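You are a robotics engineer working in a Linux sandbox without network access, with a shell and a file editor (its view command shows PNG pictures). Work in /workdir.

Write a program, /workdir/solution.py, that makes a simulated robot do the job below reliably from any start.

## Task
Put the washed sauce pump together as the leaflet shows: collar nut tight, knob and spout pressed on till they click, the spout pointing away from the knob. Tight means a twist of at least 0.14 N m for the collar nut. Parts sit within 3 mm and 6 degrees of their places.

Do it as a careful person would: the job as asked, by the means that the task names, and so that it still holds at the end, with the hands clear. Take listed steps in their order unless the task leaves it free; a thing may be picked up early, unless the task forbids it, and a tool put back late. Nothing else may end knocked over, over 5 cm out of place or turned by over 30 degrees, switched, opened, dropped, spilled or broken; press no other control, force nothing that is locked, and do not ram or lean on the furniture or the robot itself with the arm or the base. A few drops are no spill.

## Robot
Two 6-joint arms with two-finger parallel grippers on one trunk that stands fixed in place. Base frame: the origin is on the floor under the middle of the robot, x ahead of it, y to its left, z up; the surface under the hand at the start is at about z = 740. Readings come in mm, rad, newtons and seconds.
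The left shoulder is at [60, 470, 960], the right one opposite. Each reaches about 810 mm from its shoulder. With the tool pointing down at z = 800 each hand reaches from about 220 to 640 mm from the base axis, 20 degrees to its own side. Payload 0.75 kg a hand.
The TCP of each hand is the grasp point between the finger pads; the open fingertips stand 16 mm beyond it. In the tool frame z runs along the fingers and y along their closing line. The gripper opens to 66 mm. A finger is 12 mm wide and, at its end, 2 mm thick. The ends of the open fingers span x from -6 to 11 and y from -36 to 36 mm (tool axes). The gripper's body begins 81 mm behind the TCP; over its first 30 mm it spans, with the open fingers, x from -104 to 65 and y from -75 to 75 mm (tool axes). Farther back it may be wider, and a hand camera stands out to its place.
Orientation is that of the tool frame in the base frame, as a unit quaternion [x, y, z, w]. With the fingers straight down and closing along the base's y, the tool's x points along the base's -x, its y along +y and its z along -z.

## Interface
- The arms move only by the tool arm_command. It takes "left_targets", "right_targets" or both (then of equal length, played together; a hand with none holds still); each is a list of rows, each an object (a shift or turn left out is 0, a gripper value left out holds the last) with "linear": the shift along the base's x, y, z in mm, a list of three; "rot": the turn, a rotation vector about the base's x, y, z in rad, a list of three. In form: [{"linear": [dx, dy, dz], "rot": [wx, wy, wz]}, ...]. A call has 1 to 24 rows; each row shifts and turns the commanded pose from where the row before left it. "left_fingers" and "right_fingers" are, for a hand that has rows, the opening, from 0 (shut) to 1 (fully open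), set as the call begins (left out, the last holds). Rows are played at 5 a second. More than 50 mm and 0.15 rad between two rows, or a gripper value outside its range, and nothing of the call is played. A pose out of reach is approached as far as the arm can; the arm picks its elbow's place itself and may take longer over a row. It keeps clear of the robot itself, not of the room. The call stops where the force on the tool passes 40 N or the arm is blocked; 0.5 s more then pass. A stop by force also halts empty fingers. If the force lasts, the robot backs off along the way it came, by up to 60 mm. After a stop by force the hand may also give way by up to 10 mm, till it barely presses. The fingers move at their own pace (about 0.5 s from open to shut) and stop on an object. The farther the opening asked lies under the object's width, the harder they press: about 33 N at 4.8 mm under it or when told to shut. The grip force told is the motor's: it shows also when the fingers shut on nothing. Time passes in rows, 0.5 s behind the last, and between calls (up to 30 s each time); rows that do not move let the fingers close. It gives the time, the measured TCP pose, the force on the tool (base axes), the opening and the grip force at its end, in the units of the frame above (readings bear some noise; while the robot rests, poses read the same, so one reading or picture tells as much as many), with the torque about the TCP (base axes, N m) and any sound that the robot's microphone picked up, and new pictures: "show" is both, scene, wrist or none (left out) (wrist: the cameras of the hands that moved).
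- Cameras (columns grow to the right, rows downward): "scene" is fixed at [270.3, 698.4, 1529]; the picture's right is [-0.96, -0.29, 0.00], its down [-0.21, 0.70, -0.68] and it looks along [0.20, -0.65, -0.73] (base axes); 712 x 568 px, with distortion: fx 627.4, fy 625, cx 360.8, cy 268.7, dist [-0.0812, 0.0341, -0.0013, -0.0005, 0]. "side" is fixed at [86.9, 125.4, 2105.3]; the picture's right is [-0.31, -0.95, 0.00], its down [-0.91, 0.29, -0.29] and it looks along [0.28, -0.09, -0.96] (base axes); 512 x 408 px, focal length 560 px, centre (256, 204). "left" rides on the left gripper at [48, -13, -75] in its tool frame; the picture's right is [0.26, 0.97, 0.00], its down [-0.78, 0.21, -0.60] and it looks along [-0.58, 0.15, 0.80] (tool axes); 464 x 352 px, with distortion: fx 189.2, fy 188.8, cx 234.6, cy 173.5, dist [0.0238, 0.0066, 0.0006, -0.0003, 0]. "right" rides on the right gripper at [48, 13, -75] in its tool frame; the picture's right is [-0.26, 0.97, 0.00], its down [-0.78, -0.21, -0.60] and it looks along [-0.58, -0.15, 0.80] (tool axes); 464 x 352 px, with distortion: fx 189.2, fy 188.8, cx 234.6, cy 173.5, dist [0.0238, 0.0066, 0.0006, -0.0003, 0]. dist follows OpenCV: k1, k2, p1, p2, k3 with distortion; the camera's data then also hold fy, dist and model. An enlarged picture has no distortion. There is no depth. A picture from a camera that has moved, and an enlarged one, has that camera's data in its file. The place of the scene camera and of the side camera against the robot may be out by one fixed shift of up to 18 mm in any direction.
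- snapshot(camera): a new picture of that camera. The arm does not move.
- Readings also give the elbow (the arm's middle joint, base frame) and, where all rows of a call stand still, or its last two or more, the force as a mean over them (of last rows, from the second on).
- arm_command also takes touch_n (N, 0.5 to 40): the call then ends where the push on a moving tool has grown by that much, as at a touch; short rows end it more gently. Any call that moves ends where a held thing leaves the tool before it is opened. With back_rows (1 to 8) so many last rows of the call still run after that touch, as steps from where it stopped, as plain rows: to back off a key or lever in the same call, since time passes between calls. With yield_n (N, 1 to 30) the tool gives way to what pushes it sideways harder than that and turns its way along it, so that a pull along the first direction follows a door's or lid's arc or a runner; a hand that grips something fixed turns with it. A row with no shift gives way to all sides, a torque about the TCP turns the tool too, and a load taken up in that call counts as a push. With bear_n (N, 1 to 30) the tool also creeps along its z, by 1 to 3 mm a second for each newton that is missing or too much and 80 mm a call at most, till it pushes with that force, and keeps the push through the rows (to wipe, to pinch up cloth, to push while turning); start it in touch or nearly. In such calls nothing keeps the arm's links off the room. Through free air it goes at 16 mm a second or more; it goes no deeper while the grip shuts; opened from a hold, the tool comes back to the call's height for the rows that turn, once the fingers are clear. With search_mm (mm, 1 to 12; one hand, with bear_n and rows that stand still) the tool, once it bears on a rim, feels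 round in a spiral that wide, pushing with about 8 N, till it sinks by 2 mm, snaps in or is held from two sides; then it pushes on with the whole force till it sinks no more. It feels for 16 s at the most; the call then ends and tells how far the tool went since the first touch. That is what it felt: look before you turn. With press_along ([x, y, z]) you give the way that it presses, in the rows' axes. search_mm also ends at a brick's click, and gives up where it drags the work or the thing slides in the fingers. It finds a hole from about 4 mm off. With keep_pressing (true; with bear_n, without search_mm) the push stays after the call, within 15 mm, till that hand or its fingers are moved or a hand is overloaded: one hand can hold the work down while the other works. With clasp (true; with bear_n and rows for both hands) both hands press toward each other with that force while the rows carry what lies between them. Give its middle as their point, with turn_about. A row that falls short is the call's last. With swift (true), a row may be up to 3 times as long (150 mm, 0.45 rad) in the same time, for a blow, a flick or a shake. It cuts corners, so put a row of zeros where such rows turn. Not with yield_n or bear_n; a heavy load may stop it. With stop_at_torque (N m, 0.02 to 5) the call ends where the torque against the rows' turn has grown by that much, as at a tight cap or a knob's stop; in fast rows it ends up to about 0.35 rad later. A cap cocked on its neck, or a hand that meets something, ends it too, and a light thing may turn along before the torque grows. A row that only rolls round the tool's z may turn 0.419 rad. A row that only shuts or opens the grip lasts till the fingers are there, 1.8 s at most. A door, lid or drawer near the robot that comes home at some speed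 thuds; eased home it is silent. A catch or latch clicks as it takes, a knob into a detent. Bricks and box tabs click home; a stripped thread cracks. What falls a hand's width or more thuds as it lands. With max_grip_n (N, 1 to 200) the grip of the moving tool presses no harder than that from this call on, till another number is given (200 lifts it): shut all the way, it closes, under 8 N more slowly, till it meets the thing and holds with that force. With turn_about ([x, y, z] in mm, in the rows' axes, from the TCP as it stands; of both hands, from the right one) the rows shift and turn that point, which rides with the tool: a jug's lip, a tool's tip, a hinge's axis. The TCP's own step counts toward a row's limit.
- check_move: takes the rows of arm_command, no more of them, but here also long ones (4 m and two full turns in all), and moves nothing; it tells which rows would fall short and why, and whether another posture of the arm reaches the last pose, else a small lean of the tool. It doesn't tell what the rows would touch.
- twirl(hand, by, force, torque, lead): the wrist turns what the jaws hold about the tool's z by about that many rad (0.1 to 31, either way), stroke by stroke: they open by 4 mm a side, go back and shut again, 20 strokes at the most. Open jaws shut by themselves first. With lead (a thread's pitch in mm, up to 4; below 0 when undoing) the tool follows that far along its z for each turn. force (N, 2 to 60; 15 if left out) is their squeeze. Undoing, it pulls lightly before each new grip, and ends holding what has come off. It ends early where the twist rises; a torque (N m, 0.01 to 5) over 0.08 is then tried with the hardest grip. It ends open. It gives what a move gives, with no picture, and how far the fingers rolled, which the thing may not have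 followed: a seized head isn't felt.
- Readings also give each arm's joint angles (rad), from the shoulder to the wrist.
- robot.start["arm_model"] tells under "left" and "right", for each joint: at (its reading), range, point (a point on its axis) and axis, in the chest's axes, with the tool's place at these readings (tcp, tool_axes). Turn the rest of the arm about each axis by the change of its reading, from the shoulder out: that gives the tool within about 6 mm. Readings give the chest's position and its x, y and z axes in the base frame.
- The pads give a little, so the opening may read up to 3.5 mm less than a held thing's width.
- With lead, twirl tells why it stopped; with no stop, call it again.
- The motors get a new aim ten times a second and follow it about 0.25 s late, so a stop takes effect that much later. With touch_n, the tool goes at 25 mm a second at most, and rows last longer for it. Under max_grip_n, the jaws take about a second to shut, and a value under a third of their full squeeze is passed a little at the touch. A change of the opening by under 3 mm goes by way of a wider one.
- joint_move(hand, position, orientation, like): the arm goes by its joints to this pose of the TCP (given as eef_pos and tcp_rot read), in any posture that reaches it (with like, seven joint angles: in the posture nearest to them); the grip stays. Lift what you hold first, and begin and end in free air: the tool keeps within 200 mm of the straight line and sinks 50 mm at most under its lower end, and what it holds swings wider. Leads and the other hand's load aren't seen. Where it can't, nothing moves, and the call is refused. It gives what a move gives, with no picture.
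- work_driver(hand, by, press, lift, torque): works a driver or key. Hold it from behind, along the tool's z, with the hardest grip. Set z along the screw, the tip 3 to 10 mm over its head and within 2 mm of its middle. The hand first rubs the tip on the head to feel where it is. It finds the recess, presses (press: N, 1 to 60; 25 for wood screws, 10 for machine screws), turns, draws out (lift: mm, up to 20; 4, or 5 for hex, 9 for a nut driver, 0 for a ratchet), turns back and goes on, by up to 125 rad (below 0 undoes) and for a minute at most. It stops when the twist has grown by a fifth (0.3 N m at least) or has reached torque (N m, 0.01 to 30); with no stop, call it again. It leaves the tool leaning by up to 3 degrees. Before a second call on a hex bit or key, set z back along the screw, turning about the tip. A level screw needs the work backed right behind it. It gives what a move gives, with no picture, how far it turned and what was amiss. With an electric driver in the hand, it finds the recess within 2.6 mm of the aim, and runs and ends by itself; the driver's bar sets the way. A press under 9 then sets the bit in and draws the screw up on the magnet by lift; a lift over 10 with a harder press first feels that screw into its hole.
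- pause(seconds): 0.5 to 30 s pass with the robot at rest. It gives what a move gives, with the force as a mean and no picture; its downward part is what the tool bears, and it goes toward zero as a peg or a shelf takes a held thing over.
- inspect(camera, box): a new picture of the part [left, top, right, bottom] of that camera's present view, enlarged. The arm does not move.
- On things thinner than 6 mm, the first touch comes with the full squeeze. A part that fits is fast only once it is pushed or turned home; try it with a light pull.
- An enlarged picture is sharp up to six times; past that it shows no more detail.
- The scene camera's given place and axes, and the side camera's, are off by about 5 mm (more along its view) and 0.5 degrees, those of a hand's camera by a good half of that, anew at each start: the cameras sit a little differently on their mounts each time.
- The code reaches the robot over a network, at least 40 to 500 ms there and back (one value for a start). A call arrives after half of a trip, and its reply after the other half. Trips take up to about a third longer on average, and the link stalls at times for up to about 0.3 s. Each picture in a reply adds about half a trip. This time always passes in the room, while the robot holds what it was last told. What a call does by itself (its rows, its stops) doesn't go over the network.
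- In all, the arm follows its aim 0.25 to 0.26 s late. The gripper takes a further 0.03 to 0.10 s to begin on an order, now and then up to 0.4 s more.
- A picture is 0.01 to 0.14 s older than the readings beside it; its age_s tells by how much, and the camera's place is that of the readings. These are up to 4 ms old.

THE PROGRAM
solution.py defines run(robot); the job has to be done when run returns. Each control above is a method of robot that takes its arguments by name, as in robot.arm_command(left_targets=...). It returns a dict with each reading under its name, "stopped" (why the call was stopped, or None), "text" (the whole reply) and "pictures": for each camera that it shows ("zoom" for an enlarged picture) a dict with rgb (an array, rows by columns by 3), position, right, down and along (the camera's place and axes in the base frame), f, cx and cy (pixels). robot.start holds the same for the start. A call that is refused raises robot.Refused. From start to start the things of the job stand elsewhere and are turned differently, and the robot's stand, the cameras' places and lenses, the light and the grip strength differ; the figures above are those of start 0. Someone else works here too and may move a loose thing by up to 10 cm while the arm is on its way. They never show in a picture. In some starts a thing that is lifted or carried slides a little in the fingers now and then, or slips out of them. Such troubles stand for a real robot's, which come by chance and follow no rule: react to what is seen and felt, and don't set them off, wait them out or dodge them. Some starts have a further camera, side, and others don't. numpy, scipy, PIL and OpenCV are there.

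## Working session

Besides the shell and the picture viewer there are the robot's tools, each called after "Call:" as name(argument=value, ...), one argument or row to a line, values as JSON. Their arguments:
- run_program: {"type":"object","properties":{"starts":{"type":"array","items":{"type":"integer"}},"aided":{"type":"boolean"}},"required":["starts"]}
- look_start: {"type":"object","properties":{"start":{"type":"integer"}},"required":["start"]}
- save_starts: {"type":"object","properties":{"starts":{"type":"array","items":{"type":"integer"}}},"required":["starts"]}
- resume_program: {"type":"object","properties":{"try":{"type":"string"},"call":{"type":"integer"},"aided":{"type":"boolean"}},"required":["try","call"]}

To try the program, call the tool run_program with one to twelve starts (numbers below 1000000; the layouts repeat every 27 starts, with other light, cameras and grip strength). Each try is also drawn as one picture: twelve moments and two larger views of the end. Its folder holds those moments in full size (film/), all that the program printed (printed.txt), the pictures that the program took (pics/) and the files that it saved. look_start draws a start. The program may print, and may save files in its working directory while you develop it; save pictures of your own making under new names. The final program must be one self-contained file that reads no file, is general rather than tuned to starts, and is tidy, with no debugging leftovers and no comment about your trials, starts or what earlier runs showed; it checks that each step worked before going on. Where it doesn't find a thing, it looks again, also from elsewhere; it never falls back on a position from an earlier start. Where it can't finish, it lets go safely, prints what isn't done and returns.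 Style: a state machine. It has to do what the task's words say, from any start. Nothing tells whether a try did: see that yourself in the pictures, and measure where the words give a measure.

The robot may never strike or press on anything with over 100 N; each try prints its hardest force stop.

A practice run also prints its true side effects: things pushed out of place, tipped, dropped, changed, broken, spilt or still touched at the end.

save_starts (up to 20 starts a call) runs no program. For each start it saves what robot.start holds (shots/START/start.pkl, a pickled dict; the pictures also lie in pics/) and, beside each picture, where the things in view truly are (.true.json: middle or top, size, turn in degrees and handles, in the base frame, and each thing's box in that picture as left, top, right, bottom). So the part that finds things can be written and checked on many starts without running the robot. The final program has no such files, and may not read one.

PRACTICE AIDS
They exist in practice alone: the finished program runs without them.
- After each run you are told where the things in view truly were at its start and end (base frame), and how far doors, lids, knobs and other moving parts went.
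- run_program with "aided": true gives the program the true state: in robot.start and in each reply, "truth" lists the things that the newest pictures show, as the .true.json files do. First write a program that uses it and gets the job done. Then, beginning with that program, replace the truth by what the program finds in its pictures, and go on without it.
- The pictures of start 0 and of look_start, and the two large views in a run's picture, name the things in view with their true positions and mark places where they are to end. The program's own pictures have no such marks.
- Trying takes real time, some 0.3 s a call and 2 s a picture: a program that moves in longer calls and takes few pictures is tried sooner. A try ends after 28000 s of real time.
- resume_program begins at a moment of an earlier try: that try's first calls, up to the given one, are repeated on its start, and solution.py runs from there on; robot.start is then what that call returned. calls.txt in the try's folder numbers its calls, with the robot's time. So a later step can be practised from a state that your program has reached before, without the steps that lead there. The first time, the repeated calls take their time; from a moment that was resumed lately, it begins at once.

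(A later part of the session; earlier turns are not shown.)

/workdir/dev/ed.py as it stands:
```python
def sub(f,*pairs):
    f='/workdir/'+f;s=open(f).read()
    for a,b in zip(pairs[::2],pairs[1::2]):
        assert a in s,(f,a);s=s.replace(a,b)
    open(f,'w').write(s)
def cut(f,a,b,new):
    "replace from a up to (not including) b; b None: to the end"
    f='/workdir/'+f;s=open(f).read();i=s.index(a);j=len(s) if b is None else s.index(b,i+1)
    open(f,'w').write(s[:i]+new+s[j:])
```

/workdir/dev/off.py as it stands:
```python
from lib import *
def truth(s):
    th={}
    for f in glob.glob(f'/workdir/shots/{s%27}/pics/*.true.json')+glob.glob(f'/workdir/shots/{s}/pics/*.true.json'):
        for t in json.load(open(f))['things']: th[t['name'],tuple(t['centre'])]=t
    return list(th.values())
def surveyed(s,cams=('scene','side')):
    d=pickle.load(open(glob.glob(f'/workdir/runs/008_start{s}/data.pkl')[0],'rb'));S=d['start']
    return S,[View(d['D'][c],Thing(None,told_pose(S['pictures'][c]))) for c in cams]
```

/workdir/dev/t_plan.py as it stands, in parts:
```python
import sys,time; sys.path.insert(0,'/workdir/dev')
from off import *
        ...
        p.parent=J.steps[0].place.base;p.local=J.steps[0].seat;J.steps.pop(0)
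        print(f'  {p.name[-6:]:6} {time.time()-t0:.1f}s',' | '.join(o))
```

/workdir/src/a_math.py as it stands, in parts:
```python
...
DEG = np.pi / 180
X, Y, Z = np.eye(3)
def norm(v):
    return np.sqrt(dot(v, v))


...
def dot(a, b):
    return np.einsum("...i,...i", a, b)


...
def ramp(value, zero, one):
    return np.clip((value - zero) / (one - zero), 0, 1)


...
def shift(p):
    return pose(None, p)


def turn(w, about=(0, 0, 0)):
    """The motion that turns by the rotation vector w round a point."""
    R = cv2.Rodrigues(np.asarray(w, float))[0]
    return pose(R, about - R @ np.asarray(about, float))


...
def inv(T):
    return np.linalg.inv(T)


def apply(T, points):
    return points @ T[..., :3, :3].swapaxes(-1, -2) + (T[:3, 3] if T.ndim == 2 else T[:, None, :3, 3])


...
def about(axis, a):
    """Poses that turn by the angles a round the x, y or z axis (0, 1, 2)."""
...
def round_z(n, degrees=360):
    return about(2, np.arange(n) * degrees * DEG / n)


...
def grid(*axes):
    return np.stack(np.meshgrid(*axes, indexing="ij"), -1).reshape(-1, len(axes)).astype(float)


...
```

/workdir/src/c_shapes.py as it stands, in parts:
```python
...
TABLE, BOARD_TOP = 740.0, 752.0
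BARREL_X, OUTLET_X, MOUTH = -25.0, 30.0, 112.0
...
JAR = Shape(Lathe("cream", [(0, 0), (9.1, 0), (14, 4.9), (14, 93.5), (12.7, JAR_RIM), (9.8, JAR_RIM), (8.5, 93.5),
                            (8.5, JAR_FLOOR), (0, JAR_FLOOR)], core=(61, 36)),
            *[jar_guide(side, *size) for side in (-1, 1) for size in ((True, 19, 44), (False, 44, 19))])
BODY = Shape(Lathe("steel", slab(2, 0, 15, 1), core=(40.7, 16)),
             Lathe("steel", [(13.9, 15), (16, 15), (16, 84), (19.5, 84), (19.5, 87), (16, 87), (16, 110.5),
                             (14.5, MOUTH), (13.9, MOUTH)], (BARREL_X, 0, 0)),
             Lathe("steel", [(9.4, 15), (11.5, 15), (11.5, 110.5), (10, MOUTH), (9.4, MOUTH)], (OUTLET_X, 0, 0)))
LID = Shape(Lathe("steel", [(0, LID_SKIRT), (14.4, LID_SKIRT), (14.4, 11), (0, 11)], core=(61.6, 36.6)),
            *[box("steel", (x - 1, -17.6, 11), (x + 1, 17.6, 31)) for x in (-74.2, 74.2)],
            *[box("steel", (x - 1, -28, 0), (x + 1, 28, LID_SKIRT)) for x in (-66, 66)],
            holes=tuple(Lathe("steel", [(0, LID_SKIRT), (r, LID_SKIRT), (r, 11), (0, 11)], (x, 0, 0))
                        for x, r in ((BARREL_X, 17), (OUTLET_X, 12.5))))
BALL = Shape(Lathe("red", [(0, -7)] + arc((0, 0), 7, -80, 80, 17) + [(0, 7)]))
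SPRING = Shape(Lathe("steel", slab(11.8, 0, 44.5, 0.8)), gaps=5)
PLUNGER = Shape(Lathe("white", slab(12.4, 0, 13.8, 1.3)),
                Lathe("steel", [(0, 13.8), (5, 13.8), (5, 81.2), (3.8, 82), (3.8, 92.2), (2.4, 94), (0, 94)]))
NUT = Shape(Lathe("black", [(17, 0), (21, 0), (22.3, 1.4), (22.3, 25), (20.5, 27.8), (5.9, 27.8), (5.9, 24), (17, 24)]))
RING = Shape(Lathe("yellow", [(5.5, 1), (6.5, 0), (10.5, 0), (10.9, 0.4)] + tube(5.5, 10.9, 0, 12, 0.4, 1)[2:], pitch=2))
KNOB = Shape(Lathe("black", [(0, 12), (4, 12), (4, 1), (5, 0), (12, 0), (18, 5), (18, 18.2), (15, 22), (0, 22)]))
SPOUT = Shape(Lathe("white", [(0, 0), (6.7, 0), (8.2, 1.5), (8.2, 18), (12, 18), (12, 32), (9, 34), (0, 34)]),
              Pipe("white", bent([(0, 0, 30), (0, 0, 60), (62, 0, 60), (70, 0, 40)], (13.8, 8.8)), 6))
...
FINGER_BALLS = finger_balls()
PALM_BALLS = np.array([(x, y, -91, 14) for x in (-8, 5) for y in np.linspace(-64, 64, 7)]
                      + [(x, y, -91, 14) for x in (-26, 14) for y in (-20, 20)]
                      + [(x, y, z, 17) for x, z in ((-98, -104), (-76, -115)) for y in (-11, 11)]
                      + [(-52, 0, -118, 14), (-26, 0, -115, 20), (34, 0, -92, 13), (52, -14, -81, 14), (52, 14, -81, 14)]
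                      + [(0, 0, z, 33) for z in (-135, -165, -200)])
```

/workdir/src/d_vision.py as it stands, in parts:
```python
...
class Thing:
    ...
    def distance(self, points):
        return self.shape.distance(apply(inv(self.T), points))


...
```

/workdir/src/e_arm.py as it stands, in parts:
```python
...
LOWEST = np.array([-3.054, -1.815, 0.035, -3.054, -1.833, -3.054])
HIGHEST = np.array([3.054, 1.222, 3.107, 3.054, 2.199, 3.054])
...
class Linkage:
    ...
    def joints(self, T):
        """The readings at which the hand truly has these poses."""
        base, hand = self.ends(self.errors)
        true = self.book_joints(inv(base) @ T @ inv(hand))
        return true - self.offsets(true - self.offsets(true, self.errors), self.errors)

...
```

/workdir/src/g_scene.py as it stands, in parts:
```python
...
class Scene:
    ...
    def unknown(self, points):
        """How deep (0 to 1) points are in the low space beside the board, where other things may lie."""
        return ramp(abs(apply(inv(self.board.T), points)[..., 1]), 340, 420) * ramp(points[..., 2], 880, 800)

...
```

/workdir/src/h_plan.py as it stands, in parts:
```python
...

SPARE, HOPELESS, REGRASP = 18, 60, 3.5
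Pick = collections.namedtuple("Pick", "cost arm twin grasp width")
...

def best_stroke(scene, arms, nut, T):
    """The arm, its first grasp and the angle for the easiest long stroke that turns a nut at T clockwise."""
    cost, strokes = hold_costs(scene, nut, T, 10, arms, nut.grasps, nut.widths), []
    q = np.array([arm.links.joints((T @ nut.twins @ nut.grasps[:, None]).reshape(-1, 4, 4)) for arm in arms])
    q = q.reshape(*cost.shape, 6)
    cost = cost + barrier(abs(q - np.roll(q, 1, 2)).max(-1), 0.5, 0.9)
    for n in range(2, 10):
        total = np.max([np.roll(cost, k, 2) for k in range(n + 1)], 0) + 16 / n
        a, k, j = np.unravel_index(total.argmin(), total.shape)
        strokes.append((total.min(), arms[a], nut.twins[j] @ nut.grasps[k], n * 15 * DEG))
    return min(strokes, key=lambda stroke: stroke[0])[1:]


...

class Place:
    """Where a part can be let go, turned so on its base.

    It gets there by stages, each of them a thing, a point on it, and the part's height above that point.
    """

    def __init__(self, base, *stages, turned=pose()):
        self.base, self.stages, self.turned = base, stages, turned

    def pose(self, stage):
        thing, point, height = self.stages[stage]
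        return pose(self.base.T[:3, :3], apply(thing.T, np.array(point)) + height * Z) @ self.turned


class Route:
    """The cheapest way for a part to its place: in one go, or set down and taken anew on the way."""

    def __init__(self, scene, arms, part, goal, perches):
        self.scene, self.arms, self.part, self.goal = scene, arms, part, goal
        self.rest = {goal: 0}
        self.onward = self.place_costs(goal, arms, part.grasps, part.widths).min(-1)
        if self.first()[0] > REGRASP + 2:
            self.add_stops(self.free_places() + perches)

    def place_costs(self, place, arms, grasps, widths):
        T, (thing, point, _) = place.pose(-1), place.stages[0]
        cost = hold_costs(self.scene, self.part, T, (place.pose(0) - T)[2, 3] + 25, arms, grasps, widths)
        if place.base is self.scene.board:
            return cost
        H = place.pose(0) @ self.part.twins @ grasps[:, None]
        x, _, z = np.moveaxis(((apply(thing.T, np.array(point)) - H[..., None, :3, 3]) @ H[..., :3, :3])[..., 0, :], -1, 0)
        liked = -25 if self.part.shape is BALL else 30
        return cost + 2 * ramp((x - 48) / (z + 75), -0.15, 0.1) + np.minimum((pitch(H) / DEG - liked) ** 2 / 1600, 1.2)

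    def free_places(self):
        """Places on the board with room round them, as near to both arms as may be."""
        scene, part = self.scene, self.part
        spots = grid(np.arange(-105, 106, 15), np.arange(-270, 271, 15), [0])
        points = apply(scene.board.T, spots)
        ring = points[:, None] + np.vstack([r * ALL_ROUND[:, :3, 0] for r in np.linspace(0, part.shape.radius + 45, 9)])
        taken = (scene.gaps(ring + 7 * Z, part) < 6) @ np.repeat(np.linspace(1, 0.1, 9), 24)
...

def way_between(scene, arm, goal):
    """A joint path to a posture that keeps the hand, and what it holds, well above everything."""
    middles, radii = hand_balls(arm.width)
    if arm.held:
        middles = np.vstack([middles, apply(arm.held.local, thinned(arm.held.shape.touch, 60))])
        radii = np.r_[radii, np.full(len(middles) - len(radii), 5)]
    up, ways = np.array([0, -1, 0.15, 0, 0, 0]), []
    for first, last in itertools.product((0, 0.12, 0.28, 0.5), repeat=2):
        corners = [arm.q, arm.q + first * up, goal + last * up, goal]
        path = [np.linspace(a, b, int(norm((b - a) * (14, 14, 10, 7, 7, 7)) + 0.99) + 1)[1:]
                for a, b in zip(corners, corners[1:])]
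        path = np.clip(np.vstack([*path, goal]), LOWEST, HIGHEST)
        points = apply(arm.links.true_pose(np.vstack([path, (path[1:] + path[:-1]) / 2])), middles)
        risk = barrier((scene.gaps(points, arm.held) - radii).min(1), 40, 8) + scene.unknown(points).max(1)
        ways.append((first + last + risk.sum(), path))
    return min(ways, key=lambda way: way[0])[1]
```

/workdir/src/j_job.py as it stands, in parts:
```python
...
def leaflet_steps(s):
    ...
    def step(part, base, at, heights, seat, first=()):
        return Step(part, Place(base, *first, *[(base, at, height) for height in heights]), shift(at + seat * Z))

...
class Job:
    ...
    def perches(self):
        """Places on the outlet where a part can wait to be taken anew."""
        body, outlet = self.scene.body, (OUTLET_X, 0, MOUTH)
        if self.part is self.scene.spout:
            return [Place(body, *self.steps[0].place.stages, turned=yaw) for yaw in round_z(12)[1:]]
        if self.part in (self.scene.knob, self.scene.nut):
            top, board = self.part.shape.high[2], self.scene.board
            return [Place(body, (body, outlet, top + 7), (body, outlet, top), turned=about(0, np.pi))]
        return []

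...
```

View /workdir/v/a.png

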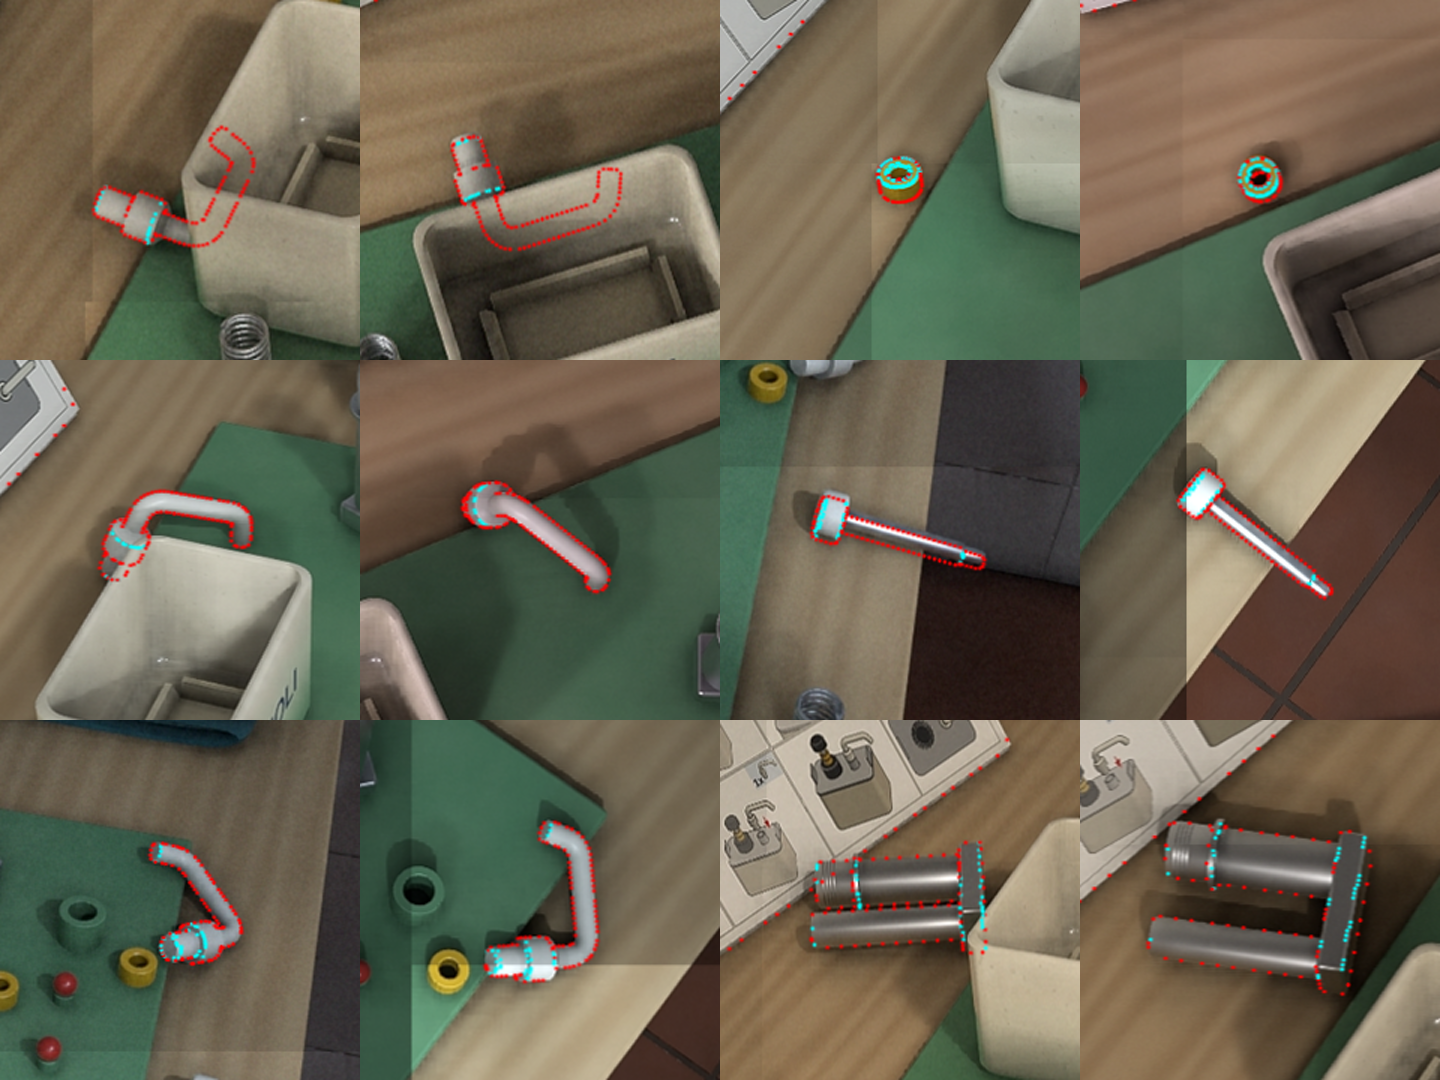

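```bash
cd /workdir && python3 - <<'E'
import sys;sys.path.insert(0,'/workdir/dev')
from ed import *
open('src/f_parts.py','w').write('''# ---------------------------------------------------------------- the parts and how they can be held

ALL_ROUND = round_z(24)
EITHER_END = np.vstack([ALL_ROUND, ALL_ROUND @ about(0, np.pi)])
PITCHES = about(1, np.arange(48) * 7.5 * DEG)
EVERY_WAY = (ALL_ROUND[:, None] @ PITCHES).reshape(-1, 4, 4)
SPARE, NEAR, FAR = 16, 22, 60


def barrier(value, easy, limit):
    """A cost that is nothing while the value is easy, 4 at its limit and steep beyond."""
    x = np.square(np.maximum((easy - value) / (easy - limit), 0))
    return x + 3 * x * x * x


def hand_balls(opening):
    """Middles and radii of balls that fill the hand, the more amply the farther they are from the fingertips."""
    balls = np.vstack([(FINGER_BALLS + (0, opening / 2, 0, 0)) * (1, side, 1, 1) for side in (1, -1)] + [PALM_BALLS])
    return balls[:, :3], balls[:, 3] + 0.05 * (16 - balls[:, 2])


def backed(H, mm):
    """Hand poses drawn back along the fingers, and after a while upward too."""
    beyond = max(mm - NEAR, 0)
    return shift(0.6 * beyond * Z) @ H @ shift((0.5 * beyond - mm) * Z)


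def hold(at, width, depth, ways=PITCHES, cost=0.0):
    """Grasps, turned in all these ways, that have a point of a part so deep past the TCP."""
    return [(grasp, width, cost) for grasp in shift(at) @ ways @ shift((-3, 0, -depth))]


class Part(Thing):
    """A loose thing.

    rests: the ways in which it lies on something flat (rotation vectors, degrees); the first few are steady.
    twins: the turns round its middle that leave it as it was. alike: one that leaves it looking much the same.
    """

    def __init__(self, name, shape, rests, holds=(), twins=None, alike=None, steady=1, squeeze=200, weight=0):
        super().__init__(shape)
        self.name, self.squeeze, self.weight, self.steady = name, squeeze, weight, steady
        self.twins = round_z(1) if twins is None else shift(shape.middle) @ twins @ shift(-shape.middle)
        self.alike = [pose()] + ([] if alike is None else [turn(np.pi * alike, shape.middle)])
        self.stands = [shift(np.r_[-apply(R, shape.middle)[:2], -apply(R, shape.touch)[:, 2].min()]) @ R
                       for R in map(turn, np.array(rests) * DEG)]
        self.rests = np.vstack([self.yawed(T, 36 if shape.radius > 30 else 12) for T in self.stands])
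        if holds:
            grasps, widths, costs = map(np.array, zip(*holds))
            for width in set(widths):
                middles, radii = hand_balls(width + SPARE)
                for mm in 0, 15:
                    some = (widths == width) & (costs < 8)
                    gaps = shape.distance(apply(backed(grasps[some], mm), middles)) - radii
                    costs[some] += barrier(gaps.min(1), 5, 1)
            self.grasps, self.widths, self.costs = grasps[costs < 8], widths[costs < 8], costs[costs < 8]

    def yawed(self, stand, n):
        return round_z(1 if len(self.twins) > 1 and abs(stand[2, 2]) > 0.99 else n) @ stand


def make_parts():
    up, lying, over = 0 * X, 90 * X, 180 * X
    across, coarse = about(2, np.array([1, -1]) * np.pi / 2)[:, None] @ PITCHES, EVERY_WAY[::2]
    tabs = [grasp for x in (-74.2, 74.2) for ways in across for grasp in hold((x, 0, 23), 3, 8, ways)]
    tubes = [grasp for x, width in ((BARREL_X, 32), (OUTLET_X, 23)) for z, ways in ((102, EVERY_WAY), (65, coarse), (35, coarse))
             for grasp in hold((x, 0, z), width, 8, ways)]
    pipes = hold(26 * Z, 24, 9, EVERY_WAY) + hold(8 * Z, 16, 10, coarse, 1) + hold(44 * Z, 12, 11, coarse, 2)
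    pipes += hold((30, 0, 60), 12, 11.5, about(1, np.pi / 2) @ coarse, 1)
    rod = hold(72 * Z, 10, 6) + hold(68 * Z, 10, 12, cost=0.5) + hold(30 * Z, 10, 11) + hold(7 * Z, 25, 9)
    return [Part("jar", JAR, [up]),
            Part("lid", LID, [up], tabs, alike=Z, weight=1.5),
            Part("pump body", BODY, [up, 91 * X, -91 * X], tubes, alike=Z, steady=3, weight=2.5),
            Part("collar nut", NUT, [up, lying, over], hold(16 * Z, 45, 6) + hold(21 * Z, 45, 10, cost=1), ALL_ROUND, X),
            Part("knob", KNOB, [up, lying, over], hold(11.5 * Z, 36, 9) + hold(11.5 * Z, 36, 13, cost=1), ALL_ROUND, X),
            Part("spout", SPOUT, [103 * X, -103 * X, 31 * Y], pipes, steady=2),
            Part("plunger", PLUNGER, [up, 96 * X], rod, ALL_ROUND, steady=2),
            Part("spring", SPRING, [up, lying], hold(33 * Z, 24, 8), EITHER_END, squeeze=10),
            *[Part("ring", RING, [up, lying], hold(8 * Z, 22, 12) + hold(11 * Z, 22, 12, cost=1.5), EITHER_END, squeeze=14)
              for _ in range(2)],
            *[Part("ball", BALL, [up], hold(0 * Z, 14, 10, round_z(1)) + hold(0 * Z, 14, 13, round_z(1), 1.5), EVERY_WAY,
                   squeeze=14) for _ in range(2)]]
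''')

cut('src/h_plan.py','SPARE, HOPELESS','def best_stroke','''HOPELESS, REGRASP = 150, 3.5
Pick = collections.namedtuple("Pick", "cost arm twin grasp width")


def strain(q):
    """The cost of a posture: a straight elbow, a straight or folded wrist, a joint near its end."""
    room = np.minimum(q - LOWEST, HIGHEST - q) / (0.4, 0.1, 0.5, 0.4, 0.1, 0.4)
    cost = (barrier(q[..., 2], 1.0, 0.5) + barrier(q[..., 4], 0.5, 0.22) + barrier(q[..., 4], 1.55, 1.9)
            + barrier(room.min(-1), 1, 0.3))
    return cost + (cost / 5) ** 5


def pitch(H):
    """How far the fingers lean from straight down; above 0, the hand's camera is underneath."""
    return np.arctan2(-H[..., 2, 0], -H[..., 2, 2])


def tightness(gaps):
    return barrier(gaps.min(-1), 6, 0.5) + 0.02 * (ramp(gaps, 20, 0) ** 2).sum(-1)


def crowding(scene, part, H, width):
    """The cost of what the open hand comes near on its way to these poses, and of what blocks its camera."""
    middles, radii = hand_balls(width + SPARE)
    points = np.concatenate([apply(backed(H, mm), middles) for mm in (0, NEAR, FAR)], 1)
    sight = apply(backed(H, NEAR), np.linspace((48, 0, -75), (6, 0, NEAR), 16))
    return (tightness(scene.gaps(points, part) - np.tile(radii, 3)) + 0.04 * scene.unknown(points).sum(1)
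            + 2 * ramp(scene.gaps(sight, part).min(1), 8, 3))


def hold_costs(scene, part, T, rise, arms, grasps, widths, rough=False):
    """For each arm, grasp and twin, the cost of taking or leaving the part at T. Roughly, only the board is near."""
    H = T @ part.twins @ grasps[:, None]
    cost, low = np.full((len(arms), *H.shape[:2]), np.inf), np.full(H.shape[:2], np.inf)
    for width in set(widths):
        (middles, radii), some = hand_balls(width + SPARE), (H[..., 2, 2] < 0.2) & (widths == width)[:, None]
        heights = H[some][:, 2, :3] @ middles.T + H[some][:, 2, 3:] - radii
        low[some] = barrier(heights.min(1) - (BOARD_TOP if rough else TABLE - 6), 6, 0.5)
    fits = low < HOPELESS
    for arm, own in zip(arms, cost):
        q = np.array([arm.links.joints(P) for P in (H[fits], backed(H[fits], FAR), shift(rise * Z) @ H[fits])])
        own[fits] = strain(q).max(0) + barrier(np.ptp(q, axis=0).max(-1), 0.6, 1.3) + 1 + H[fits][:, 2, 2]
    for width in set(widths) if not rough else ():
        some = (cost.min(0) < HOPELESS) & (widths == width)[:, None]
        low[some] = crowding(scene, part, H[some], width)
    lever = dot(np.cross(apply(T, part.shape.middle) - H[..., :3, 3], Z), H[..., :3, 1])
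    return cost + low + (lever * part.weight / 60) ** 2


''')
cut('src/h_plan.py','class Place:','def way_between','''class Place:
    """Where a part can be let go, turned so on its base; in some places it has to be pressed home first.

    It gets there by stages, each of them a thing, a point on it, and the part's height above that point.
    """

    def __init__(self, base, stages, turned=pose(), pressed=False):
        self.base, self.stages, self.turned, self.pressed = base, stages, turned, pressed

    def point(self, stage):
        return apply(self.stages[stage][0].T, self.stages[stage][1])

    def pose(self, stage):
        return pose(self.base.T[:3, :3], self.point(stage) + self.stages[stage][2] * Z) @ self.turned


def free_places(scene, arms, part):
    """Places on the board with room round them, as near to both arms as may be."""
    spots = grid(np.arange(-90, 91, 15), np.arange(-255, 256, 15), [0])
    points = apply(scene.board.T, spots)
    around = points[:, None] + np.vstack([r * ALL_ROUND[:, :3, 0] for r in np.linspace(0, part.shape.radius + 45, 9)])
    taken = (scene.gaps(around + 7 * Z, part) < 6) @ np.repeat(np.linspace(1, 0.1, 9), 24)
    far = np.max([norm(points - arm.links.shoulder) for arm in arms], 0)
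    chosen = []
    for spot in spots[np.argsort(taken + far / 25)]:
        if len(chosen) < 6 and all(norm(spot - other) > 55 for other in chosen):
            chosen.append(spot)
    places = [Place(scene.board, [(scene.board, spot, 12), (scene.board, spot, 0)], turned)
              for spot in chosen for stand in part.stands[:part.steady] for turned in part.yawed(stand, 8)]
    return [p for p in places if scene.gaps(apply(p.pose(-1), part.shape.touch) + 7 * Z, part).min() > 6]


class Route:
    """The cheapest way for a part to its goal: in one go, or set down and taken anew on the way."""

    def __init__(self, scene, arms, part, goal, perches):
        self.scene, self.arms, self.part, self.goal = scene, arms, part, goal
        self.costs = {goal: self.costs_at(goal)}
        start = hold_costs(scene, part, part.T, 45, arms, part.grasps, part.widths).min(-1)
        self.solve()
        if (start + self.onward).min() > REGRASP + 2:
            rough = free_places(scene, arms, part) + perches
            self.costs.update({place: self.costs_at(place, True) for place in rough})
            for _ in range(25):
                self.solve()
                doubtful = [place for place in rough if place in self.stops(start)]
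                if not doubtful:
                    break
                for place in doubtful:
                    self.costs[place] = self.costs_at(place)
                    rough.remove(place)
            self.rest.update({place: self.rest[place] + 2 for place in rough})

    def costs_at(self, place, rough=False):
        return self.place_costs(place, self.arms, self.part.grasps, self.part.widths, rough).min(-1) + 0.7 * rough

    def place_costs(self, place, arms, grasps, widths, rough=False):
        T = place.pose(-1)
        cost = hold_costs(self.scene, self.part, T, (place.pose(0) - T)[2, 3] + 25, arms, grasps, widths, rough)
        if place.pressed:
            cost += (norm(apply(grasps, 10 * Z[None])[..., :2]) / 6) ** 2
        if place.base is not self.scene.board:
            H = place.pose(0) @ self.part.twins @ grasps[:, None]
            x, z = (dot(place.point(0) - H[..., :3, 3], H[..., :3, axis]) for axis in (0, 2))
            liked = -25 if self.part.shape is BALL else 30
            cost += 2 * ramp((x - 48) / (z + 75), -0.15, 0.1) + np.minimum((pitch(H) / DEG - liked) ** 2 / 1600, 1.2)
        return cost

    def solve(self):
        """Works out what is left to pay from each place on, and from each grasp on."""
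        self.onward = self.costs[self.goal] + self.part.costs
        for _ in range(3):
            self.rest = {place: REGRASP + (cost + self.onward).min() for place, cost in self.costs.items()} | {self.goal: 0}
            self.onward = np.min([cost + self.rest[place] for place, cost in self.costs.items()], 0) + self.part.costs
        self.stops = functools.cache(self.trace)

    def trace(self, cost):
        pass

    def first(self, near=None):
        """The next pick. An arm that is near already goes first, turned as it is."""
        part = self.part
        cost = hold_costs(self.scene, part, part.T, 45, self.arms, part.grasps, part.widths) + self.onward[..., None]
        if near:
            H = part.T @ part.twins @ part.grasps[:, None]
            turned = np.arccos(np.clip(((H * near.hand.T)[..., :3, :3].sum((-1, -2)) - 1) / 2, -1, 1))
            cost += (2 + 0.2 * cost.min()) * np.array([ramp(turned + (arm is not near), 0, 0.6) for arm in self.arms])
        a, k, j = np.unravel_index(cost.argmin(), cost.shape)
        return Pick(cost.min(), self.arms[a], part.twins[j], part.grasps[k], part.widths[k])

    def next_place(self, arm):
        """The cost, the place and the twin for the part as this arm now holds it."""
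        grasp, width = inv(self.part.local)[None], np.array([arm.width - 4])
        costs = {place: rest + self.place_costs(place, [arm], grasp, width)[0, 0] for place, rest in self.rest.items()}
        place = min(costs, key=lambda place: costs[place].min())
        return costs[place].min(), place, self.part.twins[costs[place].argmin()]


''')
sub('src/h_plan.py','''        self.stops = functools.cache(self.trace)

    def trace(self, cost):
        pass
''','''
    def stops(self, cost):
        """The places on the cheapest way on from a pick with these costs."""
        places = []
        while self.goal not in places and len(places) < 4:
            best = (cost + self.onward).argmin()
            places.append(min(self.costs, key=lambda place: self.costs[place].flat[best] + self.rest[place]))
            cost = self.costs[places[-1]]
        return places
''','doubtful = [place for place in rough if place in self.stops(start)]','doubtful = set(self.stops(start)) & set(rough)')
sub('src/j_job.py','Place(base, *first, *[(base, at, height) for height in heights])','Place(base, [*first, *[(base, at, height) for height in heights]], pressed=part in (s.knob, s.spout))',
'Place(body, *self.steps[0].place.stages, turned=yaw) for yaw in round_z(12)[1:]','Place(body, self.steps[0].place.stages, yaw) for yaw in about(2, np.r_[-120:0:30, 30:121:30] * DEG)',
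'Place(body, (body, outlet, top + 7), (body, outlet, top), turned=about(0, np.pi))','Place(body, [(body, outlet, top + 7), (body, outlet, top)], about(0, np.pi))',
'self.scene.body, (OUTLET_X, 0, MOUTH)','self.scene.body, np.array([OUTLET_X, 0, MOUTH])')
sub('dev/t_plan.py',"        print(f'  {p.name","        if len(o)>1 or k.cost>4: print(f'  {p.name")
E
export OMP_NUM_THREADS=1; python3 dev/t_plan.py 0 4 5 9 > v/1.txt 2>&1 & python3 dev/t_plan.py 10 12 14 15 > v/2.txt 2>&1; wait; cat v/1.txt v/2.txt
```

```text
start 0 [532.17  56.85]
  knob   1.9s l 10.8 30>30 (9.6) | r 4.6 -82>97 (2.7)
  spout  8.5s l 388.9 -30>-30 (89.8) | r 8.9 -43>60 (8.4) | r 3.1 60>60 (1.4)
start 4 [531.47  59.88]
  ring   1.0s l 174.2 45>45 (1.5)
  spout  3.8s r 7.5 57>30 (6.0) | r 2.1 45>45 (0.9)
start 5 [524.48  -8.6 ]
  lid    0.6s l 4.6 -0>0 (4.5) | l 1.0 23>23 (0.4)
  spout  2.4s r 8.8 21>-82 (8.6) | r 2.3 53>52 (1.0)
start 9 [576.24  -7.41]
  lid    0.5s l 5.1 -0>0 (4.9) | r 1.4 30>30 (0.8)
  spout  2.8s r 8.8 16>38 (7.7) | r 2.9 60>60 (1.6)
start 10 [527.75  62.36]
  p body 4.7s r 6.0 29>45 (5.6) | l 1.3 23>22 (1.2)
  ar nut 0.7s l 28.3 56>67 (2.6)
  spout  5.4s r 13.7 17>17 (13.4) | r 9.4 -43>61 (8.3) | r 2.9 60>61 (1.4)
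start 12 [617.63  49.05]
  p body 3.3s r 6.1 30>30 (6.0) | l 2.3 -52>-52 (1.8)
  lunger 2.1s r 51.2 0>2 (9.2) | r 5.2 14>-82 (2.6)
  spout  8.0s r 29.5 0>122 (27.0) | r 20.5 -60>-60 (18.9) | l 12.4 75>-30 (7.3) | l 3.1 28>-75 (2.4)
start 14 [528.55  54.57]
  p body 3.1s l 5.0 1>0 (5.0) | l 1.5 23>22 (1.2)
  spout  2.7s r 9.3 -6>12 (6.9) | r 2.0 52>53 (1.4)
start 15 [ 529.59 -141.73]
  p body 4.6s r 11.2 46>44 (10.2) | r 6.2 -16>75 (4.9) | r 0.6 15>15 (0.5)
  lid    0.1s r 5.1 60>60 (2.5)
  knob   1.1s l 5.5 0>0 (5.3) | r 1.4 30>30 (0.6)
  spout  2.9s r 6.5 -43>61 (5.8) | r 1.1 38>38 (0.6)
```

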